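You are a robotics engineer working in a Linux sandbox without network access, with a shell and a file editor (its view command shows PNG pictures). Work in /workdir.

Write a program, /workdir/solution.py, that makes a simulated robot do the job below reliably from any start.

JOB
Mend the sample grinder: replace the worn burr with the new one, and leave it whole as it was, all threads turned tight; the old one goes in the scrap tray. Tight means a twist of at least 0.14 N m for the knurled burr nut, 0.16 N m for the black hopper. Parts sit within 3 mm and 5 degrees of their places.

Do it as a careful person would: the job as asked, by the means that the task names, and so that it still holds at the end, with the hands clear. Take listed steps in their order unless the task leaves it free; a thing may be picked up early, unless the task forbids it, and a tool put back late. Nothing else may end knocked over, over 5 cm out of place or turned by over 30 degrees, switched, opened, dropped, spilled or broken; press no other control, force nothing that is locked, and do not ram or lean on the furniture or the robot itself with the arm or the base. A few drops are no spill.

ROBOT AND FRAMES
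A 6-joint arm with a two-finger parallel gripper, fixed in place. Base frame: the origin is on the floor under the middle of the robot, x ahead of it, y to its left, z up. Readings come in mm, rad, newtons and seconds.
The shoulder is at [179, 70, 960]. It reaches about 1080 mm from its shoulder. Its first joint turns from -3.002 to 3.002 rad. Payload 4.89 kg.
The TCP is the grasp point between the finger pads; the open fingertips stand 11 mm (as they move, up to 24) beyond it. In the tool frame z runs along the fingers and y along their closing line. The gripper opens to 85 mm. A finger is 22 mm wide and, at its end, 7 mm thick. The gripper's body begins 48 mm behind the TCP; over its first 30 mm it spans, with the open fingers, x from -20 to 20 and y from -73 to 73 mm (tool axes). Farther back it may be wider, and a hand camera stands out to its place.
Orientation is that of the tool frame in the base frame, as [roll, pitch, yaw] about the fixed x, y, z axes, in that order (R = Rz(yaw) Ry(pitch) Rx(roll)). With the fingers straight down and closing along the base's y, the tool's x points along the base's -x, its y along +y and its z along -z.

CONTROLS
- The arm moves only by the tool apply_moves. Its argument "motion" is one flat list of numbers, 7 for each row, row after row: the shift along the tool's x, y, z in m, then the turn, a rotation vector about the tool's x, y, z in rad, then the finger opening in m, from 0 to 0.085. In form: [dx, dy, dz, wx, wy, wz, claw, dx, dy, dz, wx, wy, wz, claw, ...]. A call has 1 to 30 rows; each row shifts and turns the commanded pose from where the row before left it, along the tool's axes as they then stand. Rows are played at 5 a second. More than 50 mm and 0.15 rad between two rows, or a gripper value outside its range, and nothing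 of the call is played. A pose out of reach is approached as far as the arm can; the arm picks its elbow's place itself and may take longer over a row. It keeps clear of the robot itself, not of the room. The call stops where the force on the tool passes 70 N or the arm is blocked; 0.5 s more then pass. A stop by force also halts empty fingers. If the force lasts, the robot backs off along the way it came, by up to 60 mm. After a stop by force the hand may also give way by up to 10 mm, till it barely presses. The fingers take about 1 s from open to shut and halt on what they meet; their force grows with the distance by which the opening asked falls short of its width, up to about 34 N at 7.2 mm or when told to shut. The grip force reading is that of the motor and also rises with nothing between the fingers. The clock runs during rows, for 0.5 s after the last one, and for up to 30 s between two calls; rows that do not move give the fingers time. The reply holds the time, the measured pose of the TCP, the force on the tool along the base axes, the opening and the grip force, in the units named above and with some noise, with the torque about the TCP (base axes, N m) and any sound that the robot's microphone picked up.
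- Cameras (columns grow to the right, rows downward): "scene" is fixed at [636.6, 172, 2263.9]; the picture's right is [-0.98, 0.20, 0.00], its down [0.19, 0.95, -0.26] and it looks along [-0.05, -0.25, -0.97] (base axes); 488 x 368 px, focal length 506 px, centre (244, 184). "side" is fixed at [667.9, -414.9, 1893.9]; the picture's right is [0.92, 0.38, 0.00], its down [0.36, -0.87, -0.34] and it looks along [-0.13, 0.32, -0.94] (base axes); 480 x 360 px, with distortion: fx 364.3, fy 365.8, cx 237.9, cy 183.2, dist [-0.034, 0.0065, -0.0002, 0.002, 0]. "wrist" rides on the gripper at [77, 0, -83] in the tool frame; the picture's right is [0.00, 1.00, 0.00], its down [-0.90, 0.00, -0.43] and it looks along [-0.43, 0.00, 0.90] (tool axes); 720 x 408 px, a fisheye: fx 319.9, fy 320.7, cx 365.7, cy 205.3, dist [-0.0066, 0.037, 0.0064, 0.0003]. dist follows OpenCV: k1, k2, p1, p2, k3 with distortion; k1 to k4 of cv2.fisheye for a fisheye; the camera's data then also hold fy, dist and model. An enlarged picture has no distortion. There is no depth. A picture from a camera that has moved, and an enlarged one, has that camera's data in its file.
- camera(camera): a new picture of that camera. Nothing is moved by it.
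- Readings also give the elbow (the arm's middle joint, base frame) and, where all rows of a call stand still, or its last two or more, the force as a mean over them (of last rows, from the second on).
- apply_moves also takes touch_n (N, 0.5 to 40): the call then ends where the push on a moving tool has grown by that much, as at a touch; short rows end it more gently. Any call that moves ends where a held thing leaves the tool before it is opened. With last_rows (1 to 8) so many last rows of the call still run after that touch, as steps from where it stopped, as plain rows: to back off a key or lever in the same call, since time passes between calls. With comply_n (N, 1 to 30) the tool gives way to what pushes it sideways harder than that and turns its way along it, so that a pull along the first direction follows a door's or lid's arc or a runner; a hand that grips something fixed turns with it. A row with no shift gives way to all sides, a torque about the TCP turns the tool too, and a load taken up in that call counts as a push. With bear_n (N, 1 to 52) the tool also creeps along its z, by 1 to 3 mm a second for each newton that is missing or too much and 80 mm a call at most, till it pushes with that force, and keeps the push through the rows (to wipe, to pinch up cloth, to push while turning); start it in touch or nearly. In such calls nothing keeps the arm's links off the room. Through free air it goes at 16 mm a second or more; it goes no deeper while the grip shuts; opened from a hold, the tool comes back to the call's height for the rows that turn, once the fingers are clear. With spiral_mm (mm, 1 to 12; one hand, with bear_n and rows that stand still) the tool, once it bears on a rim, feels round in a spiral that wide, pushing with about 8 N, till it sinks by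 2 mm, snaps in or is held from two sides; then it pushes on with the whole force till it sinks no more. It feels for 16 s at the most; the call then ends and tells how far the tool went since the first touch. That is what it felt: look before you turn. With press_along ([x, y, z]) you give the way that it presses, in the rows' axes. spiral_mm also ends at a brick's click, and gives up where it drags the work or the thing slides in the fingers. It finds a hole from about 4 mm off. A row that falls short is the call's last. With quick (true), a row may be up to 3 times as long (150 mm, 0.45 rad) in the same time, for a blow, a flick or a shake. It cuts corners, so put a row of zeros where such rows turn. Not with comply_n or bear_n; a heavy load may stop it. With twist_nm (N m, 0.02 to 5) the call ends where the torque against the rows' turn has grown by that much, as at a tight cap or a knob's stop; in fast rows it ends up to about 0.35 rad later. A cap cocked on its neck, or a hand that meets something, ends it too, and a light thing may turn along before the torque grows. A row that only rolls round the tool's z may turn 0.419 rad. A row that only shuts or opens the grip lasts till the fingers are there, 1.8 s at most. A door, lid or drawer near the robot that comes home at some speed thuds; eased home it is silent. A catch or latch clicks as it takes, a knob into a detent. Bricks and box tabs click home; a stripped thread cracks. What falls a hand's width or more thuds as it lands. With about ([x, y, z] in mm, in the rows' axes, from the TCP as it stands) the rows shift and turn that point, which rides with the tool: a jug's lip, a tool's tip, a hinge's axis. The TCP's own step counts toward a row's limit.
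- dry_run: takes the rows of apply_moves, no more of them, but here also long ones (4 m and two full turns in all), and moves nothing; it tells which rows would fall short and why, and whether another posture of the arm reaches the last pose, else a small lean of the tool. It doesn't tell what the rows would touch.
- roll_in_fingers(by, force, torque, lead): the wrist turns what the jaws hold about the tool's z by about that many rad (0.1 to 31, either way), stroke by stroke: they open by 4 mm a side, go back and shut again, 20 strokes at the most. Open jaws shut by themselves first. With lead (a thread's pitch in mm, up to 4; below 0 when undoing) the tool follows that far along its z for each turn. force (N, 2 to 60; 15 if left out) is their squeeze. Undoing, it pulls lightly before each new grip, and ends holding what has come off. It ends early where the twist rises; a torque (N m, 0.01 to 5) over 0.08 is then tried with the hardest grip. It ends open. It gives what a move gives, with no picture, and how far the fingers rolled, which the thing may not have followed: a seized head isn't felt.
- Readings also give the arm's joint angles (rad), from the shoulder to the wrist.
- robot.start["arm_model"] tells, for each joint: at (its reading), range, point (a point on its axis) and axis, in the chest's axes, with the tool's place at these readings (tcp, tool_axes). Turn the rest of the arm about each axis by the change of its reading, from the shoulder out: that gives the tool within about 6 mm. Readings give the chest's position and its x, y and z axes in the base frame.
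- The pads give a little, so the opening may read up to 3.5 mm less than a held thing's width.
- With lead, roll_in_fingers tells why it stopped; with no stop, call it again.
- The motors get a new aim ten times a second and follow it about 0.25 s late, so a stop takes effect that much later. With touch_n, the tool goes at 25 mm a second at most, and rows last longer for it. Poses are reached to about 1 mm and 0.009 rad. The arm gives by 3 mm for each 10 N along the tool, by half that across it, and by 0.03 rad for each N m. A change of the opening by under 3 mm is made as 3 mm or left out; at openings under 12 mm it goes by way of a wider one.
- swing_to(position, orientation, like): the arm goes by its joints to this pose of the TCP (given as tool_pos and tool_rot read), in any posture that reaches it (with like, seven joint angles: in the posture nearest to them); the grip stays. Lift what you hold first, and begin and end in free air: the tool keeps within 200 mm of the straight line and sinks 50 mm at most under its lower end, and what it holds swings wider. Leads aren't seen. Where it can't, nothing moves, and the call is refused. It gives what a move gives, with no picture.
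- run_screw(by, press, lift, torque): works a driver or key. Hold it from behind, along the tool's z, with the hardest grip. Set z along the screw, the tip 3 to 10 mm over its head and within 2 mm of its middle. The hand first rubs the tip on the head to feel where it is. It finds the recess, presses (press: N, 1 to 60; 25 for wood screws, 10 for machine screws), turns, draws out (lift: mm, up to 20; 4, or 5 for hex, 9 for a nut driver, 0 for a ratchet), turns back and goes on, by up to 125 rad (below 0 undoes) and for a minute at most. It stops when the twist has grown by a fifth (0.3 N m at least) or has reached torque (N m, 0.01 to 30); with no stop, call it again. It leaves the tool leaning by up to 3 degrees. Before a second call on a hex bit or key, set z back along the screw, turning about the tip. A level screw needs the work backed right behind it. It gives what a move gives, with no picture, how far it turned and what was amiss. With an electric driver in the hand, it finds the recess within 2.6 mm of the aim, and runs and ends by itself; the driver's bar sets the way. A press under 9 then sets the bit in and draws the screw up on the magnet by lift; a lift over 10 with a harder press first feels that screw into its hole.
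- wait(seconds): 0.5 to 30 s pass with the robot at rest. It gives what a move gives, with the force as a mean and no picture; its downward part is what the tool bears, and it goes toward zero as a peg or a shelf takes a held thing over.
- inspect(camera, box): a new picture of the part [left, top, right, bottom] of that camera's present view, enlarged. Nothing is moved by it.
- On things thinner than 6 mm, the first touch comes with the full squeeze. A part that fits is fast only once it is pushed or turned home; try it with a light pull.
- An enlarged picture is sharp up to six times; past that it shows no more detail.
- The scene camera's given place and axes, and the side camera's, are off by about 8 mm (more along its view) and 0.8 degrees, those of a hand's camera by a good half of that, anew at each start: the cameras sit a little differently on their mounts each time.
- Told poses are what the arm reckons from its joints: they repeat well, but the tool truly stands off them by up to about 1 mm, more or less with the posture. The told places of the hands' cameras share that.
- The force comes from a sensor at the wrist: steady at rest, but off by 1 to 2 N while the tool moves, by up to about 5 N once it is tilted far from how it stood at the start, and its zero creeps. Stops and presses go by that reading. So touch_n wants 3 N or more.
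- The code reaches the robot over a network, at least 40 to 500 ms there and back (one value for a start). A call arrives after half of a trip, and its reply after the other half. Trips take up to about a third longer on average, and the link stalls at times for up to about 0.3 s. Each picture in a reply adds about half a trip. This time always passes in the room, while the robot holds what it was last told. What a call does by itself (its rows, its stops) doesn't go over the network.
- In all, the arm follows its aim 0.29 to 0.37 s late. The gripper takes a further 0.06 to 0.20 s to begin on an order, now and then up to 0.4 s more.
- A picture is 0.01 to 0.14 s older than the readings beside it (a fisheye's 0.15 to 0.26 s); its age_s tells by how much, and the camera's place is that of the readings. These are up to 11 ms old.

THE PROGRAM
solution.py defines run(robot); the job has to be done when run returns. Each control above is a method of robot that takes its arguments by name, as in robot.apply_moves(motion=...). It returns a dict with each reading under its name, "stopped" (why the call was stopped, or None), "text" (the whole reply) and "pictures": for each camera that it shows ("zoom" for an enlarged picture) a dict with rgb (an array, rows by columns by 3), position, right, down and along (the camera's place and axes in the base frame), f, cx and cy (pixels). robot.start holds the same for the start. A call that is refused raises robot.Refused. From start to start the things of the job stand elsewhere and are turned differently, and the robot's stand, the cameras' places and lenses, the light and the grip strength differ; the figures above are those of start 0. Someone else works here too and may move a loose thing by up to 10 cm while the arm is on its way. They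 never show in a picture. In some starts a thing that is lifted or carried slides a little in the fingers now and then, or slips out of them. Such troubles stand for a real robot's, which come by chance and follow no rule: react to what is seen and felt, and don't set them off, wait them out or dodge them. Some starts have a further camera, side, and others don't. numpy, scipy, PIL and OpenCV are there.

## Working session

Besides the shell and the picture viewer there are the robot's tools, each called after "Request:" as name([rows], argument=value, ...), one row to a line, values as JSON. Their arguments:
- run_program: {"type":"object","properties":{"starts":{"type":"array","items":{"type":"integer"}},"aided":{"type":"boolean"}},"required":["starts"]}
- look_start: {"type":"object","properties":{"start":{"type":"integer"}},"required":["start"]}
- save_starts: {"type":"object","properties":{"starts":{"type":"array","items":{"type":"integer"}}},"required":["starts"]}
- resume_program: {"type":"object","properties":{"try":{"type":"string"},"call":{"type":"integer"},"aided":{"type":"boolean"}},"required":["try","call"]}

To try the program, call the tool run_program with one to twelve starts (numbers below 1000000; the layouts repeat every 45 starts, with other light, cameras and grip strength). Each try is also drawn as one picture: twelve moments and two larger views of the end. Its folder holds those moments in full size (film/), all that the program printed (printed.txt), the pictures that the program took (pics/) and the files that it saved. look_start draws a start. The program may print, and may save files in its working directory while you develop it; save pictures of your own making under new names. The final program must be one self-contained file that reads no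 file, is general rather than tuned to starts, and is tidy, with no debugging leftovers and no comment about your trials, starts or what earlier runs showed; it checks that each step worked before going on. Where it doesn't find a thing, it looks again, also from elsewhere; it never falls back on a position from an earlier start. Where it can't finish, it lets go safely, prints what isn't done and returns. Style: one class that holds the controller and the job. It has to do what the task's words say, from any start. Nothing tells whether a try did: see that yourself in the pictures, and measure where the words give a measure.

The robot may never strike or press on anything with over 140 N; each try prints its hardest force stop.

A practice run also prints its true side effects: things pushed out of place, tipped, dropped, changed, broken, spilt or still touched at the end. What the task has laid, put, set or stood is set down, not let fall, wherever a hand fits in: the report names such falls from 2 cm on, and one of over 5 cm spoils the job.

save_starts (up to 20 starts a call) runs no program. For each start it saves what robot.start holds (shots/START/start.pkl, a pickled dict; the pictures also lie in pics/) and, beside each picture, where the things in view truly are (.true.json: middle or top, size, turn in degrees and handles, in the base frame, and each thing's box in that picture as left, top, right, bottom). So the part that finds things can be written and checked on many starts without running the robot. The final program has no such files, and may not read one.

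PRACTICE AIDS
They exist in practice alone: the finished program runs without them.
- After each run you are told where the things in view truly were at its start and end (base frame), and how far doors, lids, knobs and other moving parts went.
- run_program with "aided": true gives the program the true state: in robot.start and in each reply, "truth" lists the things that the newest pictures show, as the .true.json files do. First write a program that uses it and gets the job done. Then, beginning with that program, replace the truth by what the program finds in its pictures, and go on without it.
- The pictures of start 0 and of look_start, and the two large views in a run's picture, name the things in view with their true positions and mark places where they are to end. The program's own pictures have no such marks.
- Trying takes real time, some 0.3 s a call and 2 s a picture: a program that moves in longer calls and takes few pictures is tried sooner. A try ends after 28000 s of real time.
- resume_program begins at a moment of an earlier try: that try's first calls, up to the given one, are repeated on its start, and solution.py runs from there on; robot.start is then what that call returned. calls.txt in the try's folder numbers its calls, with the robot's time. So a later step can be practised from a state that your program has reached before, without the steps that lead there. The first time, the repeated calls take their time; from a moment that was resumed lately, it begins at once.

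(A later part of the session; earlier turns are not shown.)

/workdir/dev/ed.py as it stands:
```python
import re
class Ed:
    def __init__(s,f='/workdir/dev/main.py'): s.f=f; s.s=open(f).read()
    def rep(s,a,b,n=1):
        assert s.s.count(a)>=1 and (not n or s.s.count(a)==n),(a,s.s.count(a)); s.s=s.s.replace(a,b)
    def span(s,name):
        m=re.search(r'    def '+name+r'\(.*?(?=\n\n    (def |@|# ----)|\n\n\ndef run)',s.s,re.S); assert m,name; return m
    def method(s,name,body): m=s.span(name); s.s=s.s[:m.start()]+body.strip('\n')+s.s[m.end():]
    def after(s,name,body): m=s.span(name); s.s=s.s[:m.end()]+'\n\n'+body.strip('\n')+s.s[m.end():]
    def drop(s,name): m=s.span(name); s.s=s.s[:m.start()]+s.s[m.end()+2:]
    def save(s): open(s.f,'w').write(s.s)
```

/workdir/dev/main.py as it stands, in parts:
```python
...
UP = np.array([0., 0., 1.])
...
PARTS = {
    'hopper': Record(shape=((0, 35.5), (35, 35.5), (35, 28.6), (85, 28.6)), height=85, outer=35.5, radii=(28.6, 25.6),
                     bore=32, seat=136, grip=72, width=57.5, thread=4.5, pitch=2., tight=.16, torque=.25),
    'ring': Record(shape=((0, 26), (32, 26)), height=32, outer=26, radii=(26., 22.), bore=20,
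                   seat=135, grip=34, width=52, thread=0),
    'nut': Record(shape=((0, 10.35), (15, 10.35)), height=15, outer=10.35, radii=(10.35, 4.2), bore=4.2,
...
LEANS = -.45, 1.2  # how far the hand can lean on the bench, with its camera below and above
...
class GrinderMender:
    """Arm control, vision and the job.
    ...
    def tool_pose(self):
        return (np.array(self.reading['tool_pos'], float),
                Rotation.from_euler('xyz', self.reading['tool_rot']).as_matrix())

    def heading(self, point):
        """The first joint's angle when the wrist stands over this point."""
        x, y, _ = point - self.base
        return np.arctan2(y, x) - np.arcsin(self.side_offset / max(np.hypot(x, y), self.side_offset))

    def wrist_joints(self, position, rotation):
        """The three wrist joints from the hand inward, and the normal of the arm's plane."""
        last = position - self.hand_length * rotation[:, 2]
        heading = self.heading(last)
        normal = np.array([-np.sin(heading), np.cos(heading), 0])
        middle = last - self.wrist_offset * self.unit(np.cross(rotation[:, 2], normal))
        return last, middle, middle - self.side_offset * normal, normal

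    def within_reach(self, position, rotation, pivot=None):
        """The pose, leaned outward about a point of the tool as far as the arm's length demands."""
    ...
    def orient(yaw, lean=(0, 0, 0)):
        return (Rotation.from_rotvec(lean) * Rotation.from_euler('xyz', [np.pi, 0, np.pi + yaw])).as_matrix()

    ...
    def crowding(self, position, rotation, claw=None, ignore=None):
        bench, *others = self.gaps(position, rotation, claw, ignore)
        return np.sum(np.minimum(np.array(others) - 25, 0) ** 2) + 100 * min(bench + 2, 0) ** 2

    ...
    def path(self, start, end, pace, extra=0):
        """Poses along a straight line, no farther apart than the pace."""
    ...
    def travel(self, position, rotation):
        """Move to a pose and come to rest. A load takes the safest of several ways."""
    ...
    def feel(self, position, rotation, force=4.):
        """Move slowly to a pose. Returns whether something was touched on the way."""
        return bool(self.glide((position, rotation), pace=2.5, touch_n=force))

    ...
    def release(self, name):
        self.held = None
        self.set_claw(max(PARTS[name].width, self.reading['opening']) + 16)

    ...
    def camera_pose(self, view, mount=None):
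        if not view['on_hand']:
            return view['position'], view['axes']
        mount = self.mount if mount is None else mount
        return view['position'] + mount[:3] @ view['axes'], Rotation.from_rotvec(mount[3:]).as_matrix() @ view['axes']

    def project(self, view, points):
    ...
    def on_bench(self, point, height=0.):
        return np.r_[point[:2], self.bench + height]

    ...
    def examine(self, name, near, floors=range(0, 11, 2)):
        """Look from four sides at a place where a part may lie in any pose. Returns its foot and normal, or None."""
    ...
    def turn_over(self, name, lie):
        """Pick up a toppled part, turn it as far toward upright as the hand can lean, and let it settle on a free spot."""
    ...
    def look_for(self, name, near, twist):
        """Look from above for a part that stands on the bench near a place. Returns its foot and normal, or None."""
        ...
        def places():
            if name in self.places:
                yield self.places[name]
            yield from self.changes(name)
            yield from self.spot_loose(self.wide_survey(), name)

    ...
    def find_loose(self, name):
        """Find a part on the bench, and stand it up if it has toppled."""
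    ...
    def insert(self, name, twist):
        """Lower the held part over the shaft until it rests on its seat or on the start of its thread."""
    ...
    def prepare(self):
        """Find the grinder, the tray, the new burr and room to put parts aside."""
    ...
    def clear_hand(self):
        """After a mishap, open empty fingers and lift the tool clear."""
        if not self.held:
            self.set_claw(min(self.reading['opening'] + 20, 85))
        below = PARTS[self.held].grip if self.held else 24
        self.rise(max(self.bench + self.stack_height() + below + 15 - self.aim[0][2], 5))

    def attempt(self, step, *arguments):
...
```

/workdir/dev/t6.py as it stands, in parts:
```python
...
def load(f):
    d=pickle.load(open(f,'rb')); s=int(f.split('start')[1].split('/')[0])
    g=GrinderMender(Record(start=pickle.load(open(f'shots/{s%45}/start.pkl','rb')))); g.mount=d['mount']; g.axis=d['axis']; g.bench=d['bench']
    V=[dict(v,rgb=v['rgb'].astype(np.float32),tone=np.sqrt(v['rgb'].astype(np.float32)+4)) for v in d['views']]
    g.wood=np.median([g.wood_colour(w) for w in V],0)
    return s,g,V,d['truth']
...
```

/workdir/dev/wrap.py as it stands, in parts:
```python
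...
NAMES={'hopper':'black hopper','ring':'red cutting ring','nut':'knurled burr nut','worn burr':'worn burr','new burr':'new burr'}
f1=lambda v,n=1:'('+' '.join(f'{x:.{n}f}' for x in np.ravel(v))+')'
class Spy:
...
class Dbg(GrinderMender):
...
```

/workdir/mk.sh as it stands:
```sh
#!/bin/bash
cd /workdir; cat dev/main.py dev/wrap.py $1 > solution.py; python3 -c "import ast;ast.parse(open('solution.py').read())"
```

Request:
resume_program(try="016_start5", call=137, aided=true)

```text
start 5: the program ran to its end; ended at 332 s after 11 calls; force stops 0; side effects: none; picture: runs/017_start5/film.png
truly, at the start (base frame, mm): sample grinder middle [700.0, -309.0, 999.0], turned 173.0 degrees; new burr middle [538.0, -330.0, 922.0], turned -41.0 degrees; red cutting ring middle [697.0, -332.0, 1061.0], turned 173.0 degrees; knurled burr nut middle [697.0, -332.0, 1084.0], turned 173.0 degrees; black hopper middle [697.0, -332.0, 1088.0], turned 173.0 degrees; worn burr middle [697.0, -332.0, 1065.0], turned 173.0 degrees; scrap top [854.0, -300.0, 914.0], turned 173.0 degrees
truly, at the end (base frame, mm): sample grinder middle [700.0, -309.0, 999.0], turned 173.0 degrees; new burr middle [538.0, -330.0, 922.0], turned -41.0 degrees; red cutting ring middle [806.0, -187.0, 926.0], turned 118.0 degrees; knurled burr nut middle [530.0, -397.0, 917.0], turned -141.0 degrees; black hopper middle [542.0, -212.0, 952.0], turned 18.0 degrees; worn burr middle [697.0, -332.0, 1065.0], turned 173.0 degrees; scrap top [854.0, -300.0, 914.0], turned 173.0 degrees; grinder leaflet middle [715.0, -567.0, 1043.0], turned 170.0 degrees; scrap tray middle [854.0, -300.0, 921.0], turned 173.0 degrees; top sink unit drawer middle [896.0, -372.0, 777.0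], slid to 0.0 (shut 0.0, open 475.0)
truly, parts that move: top sink unit drawer slides from 0 (shut) to 475 (open) mm: 0 at the start, 0 to 0 on the way, 0 at the end; second sink unit drawer slides from 0 (shut) to 475 (open) mm: 0 at the start, 0 to 0 on the way, 0 at the end
leaned (500.5 -386.9 953.5) (0.88 -0.31 -0.36) 20.7 [0.1, -0.8, -0.9] {'name': 'knurled burr nut', 'centre': [518.0, -393.0, 945.0], 'size': [21.0, 20.0, 15.0], 'yaw': -129.0, 'tilt': 52, 'foot_top_z': [929.0, 961.0]}
touch (500.5 -386.9 931.2) (0.88 -0.31 -0.36) 20.7 [0.2, -0.4, -0.4] {'name': 'knurled burr nut', 'centre': [518.0, -393.0, 923.0], 'size': [21.0, 20.0, 15.0], 'yaw': -129.0, 'tilt': 52, 'foot_top_z': [907.0, 938.0]}
open (500.4 -386.8 931.2) (0.88 -0.31 -0.36) 36.9 [0.0, -0.2, -1.9] {'name': 'knurled burr nut', 'centre': [530.0, -397.0, 917.0], 'size': [21.0, 20.0, 15.0], 'yaw': -141.0, 'tilt': 0, 'foot_top_z': [910.0, 925.0]}
back (482.7 -380.6 948.5) (0.88 -0.31 -0.36) 36.9 [0.4, -0.2, -1.7] {'name': 'knurled burr nut', 'centre': [530.0, -397.0, 917.0], 'size': [21.0, 20.0, 15.0], 'yaw': -141.0, 'tilt': 0, 'foot_top_z': [910.0, 925.0]}
```

```bash
cd /workdir && cat > /tmp/e.py <<'EOF'
import sys; sys.path.insert(0,'dev')
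from ed import Ed
e=Ed()
e.rep("lean = Rotation.from_rotvec([0, -np.clip(np.arctan2(x, -z), *LEANS), 0]).as_matrix()","lean = Rotation.from_rotvec([0, np.clip(np.arctan2(x, -z), *LEANS), 0]).as_matrix()")
e.rep("""            for twist in np.linspace(-2.4, 2.4, 17):
                rotation = self.orient(self.heading(spot) + twist) @ lean""","""            for twist in np.linspace(-2.8, 2.8, 21):
                rotation = self.orient(self.heading(spot) + twist) @ lean""")
e.rep("""        self.travel(position + 22 * UP, rotation)
        if not self.feel(position - 10 * UP, rotation) or self.aim[0][2] > position[2] + 10:""","""        self.travel(position + 26 * UP, rotation)
        if not self.feel(position - 12 * UP, rotation) or self.aim[0][2] > position[2] + 17:""")
e.rep("""        return self.crowding(*pose, claw, ignore) + 40000 * np.linalg.norm(self.within_reach(*pose)[1] - pose[1])""",
"""        last, _, _, normal = self.wrist_joints(*pose)
        folded = min(np.hypot(*(last - self.base)[:2]) - 330, 0) ** 2 + 600 * (pose[1][:, 2] @ normal) ** 4
        return self.crowding(*pose, claw, ignore) + folded + 40000 * np.linalg.norm(self.within_reach(*pose)[1] - pose[1])""")
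e.rep('''"""The cost of a pose that comes near to the things around or lies beyond the arm's reach."""''','''"""The cost of a pose that comes near to the things around, folds the arm up or lies beyond its reach."""''')
e.save()
EOF
python3 /tmp/e.py && cat > dev/x3.py <<'EOF'

def run(robot):
    spy=Spy(robot); d=Dbg(spy); T=spy.truth
    d.prepare()
    key={658:0,671:1,741:2,700:3,630:4,650:5,579:6,749:7,597:8,646:9,464:10,536:11}[round(T['sample grinder']['centre'][0])]
    todo=[('hopper',),('ring',),('new burr',),('nut',)][key%4]
    def flip(name,lie): return Record(foot=lie.foot+PARTS[name].height*lie.normal,normal=-lie.normal)
    def see(name):
        d.claw=85.; d.robot.camera(camera='scene'); lie=d.examine(name,np.array(T[NAMES[name]]['centre'])); t=T[NAMES[name]]
        print(name,'true tilt',t['tilt'],'moved',f1(np.array(t['centre'])-d.places[name],0),'found',lie and (f1(lie.normal,2),round(float(lie.score),2),f1(lie.foot+PARTS[name].height/2*lie.normal-t['centre'])))
        d.places[name]=d.on_bench(t['centre'])
        return lie
    for name in ('new burr','hopper','ring','nut'):
        if name!='new burr': d.attempt(d.remove,name)
        if name in todo:
            try:
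                d.turn_over(name,flip(name,Record(foot=d.places[name],normal=UP)))
                lie=see(name)
                if lie.normal@d.last_normal>0: lie=flip(name,lie)
                else: print('sign wrong')
                d.turn_over(name,lie); lie=see(name)
                if name=='nut': d.nut_normal=-UP
                print('look_for',d.look_for(name,d.places[name],0.))
                if lie.normal[2]>0: lie=flip(name,lie)
                d.turn_over(name,lie); lie=see(name)
                d.find_loose(name); lie=see(name)
            except Exception as e: print('ERR',repr(e))
            d.clear_hand(); return
def _rel(s,name):
    if s.held: s.last_normal=-s.tool_pose()[1]@s.hold.normal
    return GrinderMender.release(s,name)
Dbg.release=_rel
EOF
./mk.sh dev/x3.py
```

```text
(no output)
```

Request:
run_program(starts=[1,2,4,5,6,7,8,10], aided=true)

```text
start 1: the program ran to its end; ended at 453 s after 159 calls; force stops 0; side effects: none; picture: runs/018_start1/film.png
truly, at the start (base frame, mm): sample grinder middle [658.0, -380.0, 999.0], turned -180.0 degrees; new burr middle [550.0, -195.0, 922.0], turned -132.0 degrees; red cutting ring middle [658.0, -402.0, 1061.0], turned -180.0 degrees; knurled burr nut middle [658.0, -402.0, 1084.0], turned -180.0 degrees; black hopper middle [658.0, -402.0, 1088.0], turned -180.0 degrees; worn burr middle [658.0, -402.0, 1065.0], turned -180.0 degrees; scrap top [757.0, -221.0, 914.0], turned -164.0 degrees
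truly, at the end (base frame, mm): sample grinder middle [658.0, -380.0, 999.0], turned -180.0 degrees; new burr middle [550.0, -195.0, 922.0], turned -132.0 degrees; red cutting ring middle [658.0, -402.0, 1061.0], turned -180.0 degrees; knurled burr nut middle [658.0, -402.0, 1084.0], turned -180.0 degrees; black hopper middle [502.0, -283.0, 952.0], turned 11.0 degrees; worn burr middle [658.0, -402.0, 1065.0], turned -180.0 degrees; scrap top [757.0, -221.0, 914.0], turned -164.0 degrees; scrap tray middle [757.0, -221.0, 921.0], turned -164.0 degrees; grinder leaflet middle [650.0, -603.0, 1043.0], turned -177.0 degrees
truly, parts that move: top sink unit drawer slides from 0 (shut) to 475 (open) mm: 0 at the start, 0 to 0 on the way, 0 at the end
hopper true tilt 97 moved (-3 -2 34) found ('(-0.64 -0.77 0.00)', 0.66, '(0.0 0.0 1.3)')
hopper true tilt 180 moved (1 -2 42) found ('(0.00 0.00 -1.00)', 0.86, '(0.0 0.0 0.5)')
look_for namespace(foot=array([ 499.95653152, -281.34922446,  909.98228647]), normal=array([0., 0., 1.]))
hopper true tilt 97 moved (-3 10 33) found ('(0.64 0.77 0.00)', 0.59, '(0.0 0.0 2.3)')
hopper true tilt 0 moved (0 -0 42) found ('(0.00 0.00 1.00)', 0.83, '(0.0 0.0 0.5)')

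start 2: the program ran to its end; ended at 461 s after 169 calls; force stops 0; side effects: none; picture: runs/018_start2/film.png
truly, at the start (base frame, mm): sample grinder middle [671.0, -225.0, 999.0], turned 177.0 degrees; new burr middle [558.0, -88.0, 922.0], turned -146.0 degrees; red cutting ring middle [670.0, -247.0, 1061.0], turned 177.0 degrees; knurled burr nut middle [670.0, -247.0, 1084.0], turned 177.0 degrees; black hopper middle [670.0, -247.0, 1088.0], turned 177.0 degrees; scrap top [900.0, -234.0, 914.0], turned -162.0 degrees
truly, at the end (base frame, mm): sample grinder middle [671.0, -225.0, 999.0], turned 177.0 degrees; new burr middle [557.0, -187.0, 922.0], turned -145.0 degrees; red cutting ring middle [608.0, -56.0, 926.0], turned -73.0 degrees; knurled burr nut middle [670.0, -247.0, 1084.0], turned 177.0 degrees; black hopper middle [777.0, -91.0, 952.0], turned 61.0 degrees; worn burr middle [670.0, -247.0, 1065.0], turned 177.0 degrees; scrap top [900.0, -234.0, 914.0], turned -162.0 degrees; scrap tray middle [900.0, -234.0, 921.0], turned -162.0 degrees; grinder leaflet middle [740.0, -519.0, 1043.0], turned 177.0 degrees
truly, parts that move: top sink unit drawer slides from 0 (shut) to 475 (open) mm: 0 at the start, 0 to 0 on the way, 0 at the end; second sink unit drawer slides from 0 (shut) to 475 (open) mm: 0 at the start, 0 to 0 on the way, 0 at the end
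ring true tilt 90 moved (-1 -3 25) found ('(-0.50 -0.87 0.00)', 0.7, '(-1.3 1.3 1.3)')
sign wrong
ring true tilt 180 moved (-1 0 16) found ('(0.00 0.00 -1.00)', 0.93, '(0.0 0.0 0.3)')
look_for namespace(foot=array([608.78235379, -54.90226062, 910.27083157]), normal=array([0., 0., 1.]))
ring true tilt 90 moved (-3 3 26) found ('(-0.50 -0.87 0.00)', 0.67, '(-1.3 0.0 0.3)')
ring true tilt 180 moved (-0 -0 16) found ('(0.00 0.00 1.00)', 0.93, '(0.0 0.0 0.3)')

start 4: the program ran to its end; ended at 325 s after 123 calls; force stops 0; side effects: none; picture: runs/018_start4/film.png
truly, at the start (base frame, mm): sample grinder middle [741.0, -339.0, 999.0], turned 162.0 degrees; new burr middle [575.0, -129.0, 922.0], turned -115.0 degrees; red cutting ring middle [734.0, -361.0, 1061.0], turned 162.0 degrees; knurled burr nut middle [734.0, -361.0, 1084.0], turned 162.0 degrees; black hopper middle [734.0, -361.0, 1088.0], turned 162.0 degrees; worn burr middle [734.0, -361.0, 1065.0], turned 162.0 degrees; scrap top [925.0, -235.0, 914.0], turned -179.0 degrees
truly, at the end (base frame, mm): sample grinder middle [741.0, -339.0, 999.0], turned 162.0 degrees; new burr middle [677.0, -194.0, 922.0], turned -136.0 degrees; red cutting ring middle [734.0, -361.0, 1061.0], turned 162.0 degrees; knurled burr nut middle [734.0, -361.0, 1084.0], turned 162.0 degrees; black hopper middle [734.0, -361.0, 1088.0], turned 162.0 degrees; worn burr middle [734.0, -361.0, 1065.0], turned 162.0 degrees; scrap top [925.0, -235.0, 914.0], turned -179.0 degrees; scrap tray middle [925.0, -235.0, 921.0], turned -179.0 degrees; grinder leaflet middle [754.0, -570.0, 1043.0], turned 178.0 degrees
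truly, parts that move: top sink unit drawer slides from 0 (shut) to 475 (open) mm: 0 at the start, 0 to 0 on the way, 0 at the end; second sink unit drawer slides from 0 (shut) to 475 (open) mm: 0 at the start, 0 to 0 on the way, 0 at the end
new burr true tilt 110 moved (2 5 15) found ('(0.08 0.25 0.97)', 0.49, '(-1.7 -1.7 1.3)')
new burr true tilt 180 moved (-3 -7 13) found ('(0.00 0.00 -1.00)', 0.71, '(0.0 0.0 -0.6)')
look_for None
new burr true tilt 110 moved (-4 -8 15) found ('(-0.87 -0.42 -0.26)', 0.55, '(0.0 0.0 0.7)')
new burr true tilt 0 moved (-0 0 13) found ('(0.00 0.00 1.00)', 0.76, '(0.0 0.0 -0.6)')

start 5: the program ran to its end; ended at 597 s after 216 calls; force stops 0; side effects: none; picture: runs/018_start5/film.png
truly, at the start (base frame, mm): sample grinder middle [700.0, -309.0, 999.0], turned 173.0 degrees; new burr middle [538.0, -330.0, 922.0], turned -41.0 degrees; red cutting ring middle [697.0, -332.0, 1061.0], turned 173.0 degrees; knurled burr nut middle [697.0, -332.0, 1084.0], turned 173.0 degrees; black hopper middle [697.0, -332.0, 1088.0], turned 173.0 degrees; worn burr middle [697.0, -332.0, 1065.0], turned 173.0 degrees; scrap top [854.0, -300.0, 914.0], turned 173.0 degrees
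truly, at the end (base frame, mm): sample grinder middle [700.0, -309.0, 999.0], turned 173.0 degrees; new burr middle [538.0, -330.0, 922.0], turned -41.0 degrees; red cutting ring middle [805.0, -188.0, 926.0], turned 118.0 degrees; knurled burr nut middle [637.0, -177.0, 917.0], turned 123.0 degrees; black hopper middle [542.0, -212.0, 952.0], turned 18.0 degrees; worn burr middle [697.0, -332.0, 1065.0], turned 173.0 degrees; scrap top [854.0, -300.0, 914.0], turned 173.0 degrees; scrap tray middle [854.0, -300.0, 921.0], turned 173.0 degrees; grinder leaflet middle [715.0, -567.0, 1043.0], turned 170.0 degrees; top sink unit drawer middle [896.0, -372.0, 777.0], slid to 0.0 (shut 0.0, open 475.0)
truly, parts that move: top sink unit drawer slides from 0 (shut) to 475 (open) mm: 0 at the start, 0 to 0 on the way, 0 at the end; second sink unit drawer slides from 0 (shut) to 475 (open) mm: 0 at the start, 0 to 0 on the way, 0 at the end
nut true tilt 90 moved (-1 2 8) found ('(-0.77 -0.64 0.00)', 0.66, '(0.0 -1.1 1.9)')
sign wrong
nut true tilt 180 moved (-1 0 5) found ('(0.00 0.00 1.00)', 0.9, '(0.5 -1.1 2.0)')
look_for namespace(foot=array([ 636.21364733, -177.16094634,  911.54219022]), normal=array([0., 0., 1.]))
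nut true tilt 90 moved (3 -3 8) found ('(0.87 0.50 0.00)', 0.69, '(-0.5 -0.5 1.9)')
nut true tilt 0 moved (-0 0 5) found ('(0.00 0.00 -1.00)', 0.89, '(0.0 -0.5 2.0)')

start 6: the program ran to its end; ended at 392 s after 149 calls; force stops 0; side effects: none; picture: runs/018_start6/film.png
truly, at the start (base frame, mm): sample grinder middle [630.0, -262.0, 999.0], turned -136.0 degrees; new burr middle [644.0, -75.0, 922.0], turned -118.0 degrees; red cutting ring middle [646.0, -278.0, 1061.0], turned -136.0 degrees; knurled burr nut middle [646.0, -278.0, 1084.0], turned -136.0 degrees; black hopper middle [646.0, -278.0, 1088.0], turned -136.0 degrees; worn burr middle [646.0, -278.0, 1065.0], turned -136.0 degrees; scrap top [866.0, -239.0, 914.0], turned 155.0 degrees
truly, at the end (base frame, mm): sample grinder middle [630.0, -262.0, 999.0], turned -136.0 degrees; new burr middle [644.0, -75.0, 922.0], turned -118.0 degrees; red cutting ring middle [646.0, -278.0, 1061.0], turned -136.0 degrees; knurled burr nut middle [646.0, -278.0, 1084.0], turned -136.0 degrees; black hopper middle [746.0, -116.0, 952.0], turned 94.0 degrees; worn burr middle [646.0, -278.0, 1065.0], turned -136.0 degrees; scrap top [866.0, -239.0, 914.0], turned 155.0 degrees; scrap tray middle [866.0, -239.0, 921.0], turned 155.0 degrees; grinder leaflet middle [700.0, -507.0, 1043.0], turned -173.0 degrees; top sink unit drawer middle [896.0, -272.0, 777.0], slid to 0.0 (shut 0.0, open 475.0)
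truly, parts that move: top sink unit drawer slides from 0 (shut) to 475 (open) mm: 0 at the start, 0 to 0 on the way, 0 at the end; second sink unit drawer slides from 0 (shut) to 475 (open) mm: 0 at the start, 0 to 0 on the way, 0 at the end
hopper true tilt 97 moved (1 1 34) found ('(0.50 0.87 0.00)', 0.63, '(0.0 0.0 1.6)')
hopper true tilt 180 moved (-17 13 42) found ('(0.00 0.00 -1.00)', 0.87, '(0.0 0.0 0.6)')
look_for None
hopper true tilt 97 moved (-5 -4 34) found ('(-0.50 -0.87 0.00)', 0.63, '(-2.3 0.0 1.6)')
hopper true tilt 0 moved (-0 -1 42) found ('(0.00 0.00 1.00)', 0.88, '(0.0 0.0 0.6)')

start 7: the program ran to its end; ended at 408 s after 163 calls; force stops 0; side effects: none; picture: runs/018_start7/film.png
truly, at the start (base frame, mm): sample grinder middle [650.0, -340.0, 999.0], turned 177.0 degrees; new burr middle [648.0, -166.0, 922.0], turned -175.0 degrees; red cutting ring middle [649.0, -363.0, 1061.0], turned 177.0 degrees; knurled burr nut middle [649.0, -363.0, 1084.0], turned 177.0 degrees; black hopper middle [649.0, -363.0, 1088.0], turned 177.0 degrees; scrap top [759.0, -165.0, 914.0], turned -150.0 degrees
truly, at the end (base frame, mm): sample grinder middle [650.0, -340.0, 999.0], turned 177.0 degrees; new burr middle [648.0, -166.0, 922.0], turned -175.0 degrees; red cutting ring middle [470.0, -314.0, 926.0], turned 126.0 degrees; knurled burr nut middle [649.0, -363.0, 1084.0], turned 177.0 degrees; black hopper middle [529.0, -207.0, 952.0], turned 2.0 degrees; worn burr middle [649.0, -363.0, 1065.0], turned 177.0 degrees; scrap top [759.0, -165.0, 914.0], turned -150.0 degrees; grinder leaflet middle [642.0, -558.0, 1043.0], turned 177.0 degrees; scrap tray middle [759.0, -165.0, 921.0], turned -150.0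 degrees
truly, parts that move: top sink unit drawer slides from 0 (shut) to 475 (open) mm: 0 at the start, 0 to 0 on the way, 0 at the end; second sink unit drawer slides from 0 (shut) to 475 (open) mm: 0 at the start, 0 to 0 on the way, 0 at the end; third sink unit drawer slides from 0 (shut) to 475 (open) mm: 0 at the start, 0 to 0 on the way, 0 at the end
ring true tilt 90 moved (0 -1 25) found ('(-0.87 -0.50 0.00)', 0.7, '(-1.3 1.3 1.0)')
ring true tilt 180 moved (0 0 16) found ('(0.00 0.00 -1.00)', 0.96, '(-1.3 0.0 0.1)')
look_for namespace(foot=array([ 468.75334181, -313.87644755,  910.04911757]), normal=array([0., 0., 1.]))
ring true tilt 90 moved (-8 9 25) found ('(-0.87 -0.50 0.00)', 0.71, '(-1.3 1.3 1.0)')
ring true tilt 180 moved (1 -0 16) found ('(0.00 0.00 1.00)', 0.97, '(-1.3 0.0 0.0)')

start 8: the program ran to its end; ended at 81 s after 40 calls; force stops 0; side effects: sg cone is still touched; picture: runs/018_start8/film.png
truly, at the start (base frame, mm): sample grinder middle [579.0, -315.0, 999.0], turned 149.0 degrees; new burr middle [447.0, -169.0, 922.0], turned -106.0 degrees; red cutting ring middle [568.0, -334.0, 1061.0], turned 149.0 degrees; knurled burr nut middle [568.0, -334.0, 1084.0], turned 149.0 degrees; black hopper middle [568.0, -334.0, 1088.0], turned 149.0 degrees; worn burr middle [568.0, -334.0, 1065.0], turned 149.0 degrees; scrap top [813.0, -286.0, 914.0], turned 159.0 degrees
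truly, at the end (base frame, mm): sample grinder middle [579.0, -315.0, 999.0], turned 149.0 degrees; new burr middle [722.0, -324.0, 1166.0], turned -41.0 degrees; red cutting ring middle [568.0, -334.0, 1061.0], turned 149.0 degrees; knurled burr nut middle [568.0, -334.0, 1084.0], turned 149.0 degrees; black hopper middle [568.0, -334.0, 1088.0], turned 149.0 degrees; worn burr middle [568.0, -334.0, 1065.0], turned 149.0 degrees; scrap top [816.0, -286.0, 914.0], turned 159.0 degrees; scrap tray middle [816.0, -286.0, 921.0], turned 159.0 degrees; grinder leaflet middle [670.0, -618.0, 1043.0], turned 179.0 degrees; top sink unit drawer middle [846.0, -372.0, 777.0], slid to 0.0 (shut 0.0, open 475.0)
truly, parts that move: top sink unit drawer slides from 0 (shut) to 475 (open) mm: 0 at the start, 0 to 0 on the way, 0 at the end; second sink unit drawer slides from 0 (shut) to 475 (open) mm: 0 at the start, 0 to 0 on the way, 0 at the end
ERR InterruptedError('the new burr could not be set down')

start 10: the program ran to its end; ended at 636 s after 208 calls; force stops 0; side effects: none; picture: runs/018_start10/film.png
truly, at the start (base frame, mm): sample grinder middle [749.0, -298.0, 999.0], turned 177.0 degrees; new burr middle [627.0, -246.0, 922.0], turned 57.0 degrees; red cutting ring middle [748.0, -321.0, 1061.0], turned 177.0 degrees; knurled burr nut middle [748.0, -321.0, 1084.0], turned 177.0 degrees; black hopper middle [748.0, -321.0, 1088.0], turned 177.0 degrees; worn burr middle [748.0, -321.0, 1065.0], turned 177.0 degrees; scrap top [907.0, -341.0, 914.0], turned -172.0 degrees
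truly, at the end (base frame, mm): sample grinder middle [749.0, -298.0, 999.0], turned 177.0 degrees; new burr middle [618.0, -175.0, 922.0], turned 43.0 degrees; red cutting ring middle [568.0, -188.0, 926.0], turned 177.0 degrees; knurled burr nut middle [700.0, -164.0, 917.0], turned 92.0 degrees; black hopper middle [567.0, -393.0, 952.0], turned 31.0 degrees; worn burr middle [748.0, -321.0, 1065.0], turned 177.0 degrees; scrap top [907.0, -341.0, 914.0], turned -172.0 degrees; scrap tray middle [907.0, -341.0, 921.0], turned -172.0 degrees; grinder leaflet middle [743.0, -584.0, 1043.0], turned 176.0 degrees; top sink unit drawer middle [946.0, -372.0, 777.0], slid to 0.0 (shut 0.0, open 475.0)
truly, parts that move: top sink unit drawer slides from 0 (shut) to 475 (open) mm: 0 at the start, 0 to 0 on the way, 0 at the end
nut true tilt 90 moved (-1 3 11) found ('(0.77 0.64 0.00)', 0.72, '(-1.1 0.5 -0.9)')
nut true tilt 180 moved (-1 -0 8) found ('(0.00 0.00 -1.00)', 0.92, '(-0.5 0.0 -0.7)')
look_for namespace(foot=array([ 698.57540118, -165.05050137,  908.8224697 ]), normal=array([0., 0., 1.]))
nut true tilt 90 moved (-1 4 11) found ('(0.77 0.64 0.00)', 0.73, '(-1.6 0.0 -0.9)')
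nut true tilt 0 moved (1 1 8) found ('(0.00 0.00 -1.00)', 0.9, '(-1.1 -0.5 -0.7)')
```

```bash
cd /workdir && tail -8 runs/018_start8/log.txt | cut -c1-250; cat > dev/t12.py <<'EOF'
import pickle,sys,glob,numpy as np,cv2
from PIL import Image
rows=[]
for f in sys.argv[1:]:
    d=pickle.load(open(f,'rb')); ims=[]
    sys.path.insert(0,'dev'); import main
    g=main.GrinderMender.__new__(main.GrinderMender); g.mount=d['mount']
    P=main.PARTS[d['name']]; c=np.array(d['truth']['centre'])
    for v in d['views']:
        p=g.project(v,c); o,_=g.camera_pose(v); r=int(v['f']*(np.hypot(P.outer,P.height/2)+5)/np.linalg.norm(c-o))
        ims.append(cv2.resize(cv2.getRectSubPix(v['rgb'],(2*r,2*r),(float(p[0]),float(p[1]))),(190,190),interpolation=cv2.INTER_AREA))
    rows.append(np.hstack(ims))
if len(rows)%2: rows.append(rows[0]*0)
Image.fromarray(np.vstack([np.hstack(rows[i:i+2]) for i in range(0,len(rows),2)])).save('m.png')
EOF
ls runs/018_start{1,2,4,7}/lie*; python3 dev/t12.py $(ls runs/016_start2/lie* | head -1) $(ls runs/018_start2/lie* | head -3) $(ls runs/018_start7/lie* | head -2) $(ls runs/018_start1/lie* | head -2) $(ls runs/018_start4/lie*| head -3) $(ls runs/018_start4/lie*| tail -1)
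```

```text
  25   43.6    ~ {'touch_n': 3.5} stopped in row 14: touch p (567.6 -334.7 1152.4) F (-0.7 1.0 2.9) op 50.4
  26   44.8 < study_grinder mount (-2.5 -2.4 -1.8) (-0.35 -0.19 -0.04) axis (567.4 -334.4 910.7)
  33   57.7    m new burr r=0.91 q=1.00 c=(448.3 -170.5 928.8) n=(0.0 0.0) err(1.3 -1.5 -5.2) truetilt 0 (-0.18 -0.27)True
  33   57.7 < prepare card ('(675.4 -526.4 910.7)', '(-0.02 -1.00)', 1.96) true [670.0, -618.0, 1043.0] tray (811.4 -290.4 922.7) 0.81 true [813.0, -286.0, 914.0]
  33   57.7 > turn_over new burr
  39   77.2    ~ {'touch_n': 4.0} stopped in row 6: touch p (733.9 -313.2 951.5) F (-4.4 0.1 -0.3) op 33.5
  39   77.2 ! turn_over InterruptedError('the new burr could not be set down')
  39   77.2 > clear_hand
runs/018_start1/lie0084.pkl
runs/018_start1/lie0104.pkl
runs/018_start1/lie0125.pkl
runs/018_start1/lie0135.pkl
runs/018_start1/lie0157.pkl
runs/018_start2/lie0094.pkl
runs/018_start2/lie0113.pkl
runs/018_start2/lie0135.pkl
runs/018_start2/lie0145.pkl
runs/018_start2/lie0167.pkl
runs/018_start4/lie0051.pkl
runs/018_start4/lie0070.pkl
runs/018_start4/lie0090.pkl
runs/018_start4/lie0100.pkl
runs/018_start4/lie0121.pkl
runs/018_start7/lie0089.pkl
runs/018_start7/lie0108.pkl
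runs/018_start7/lie0129.pkl
runs/018_start7/lie0139.pkl
runs/018_start7/lie0161.pkl
```

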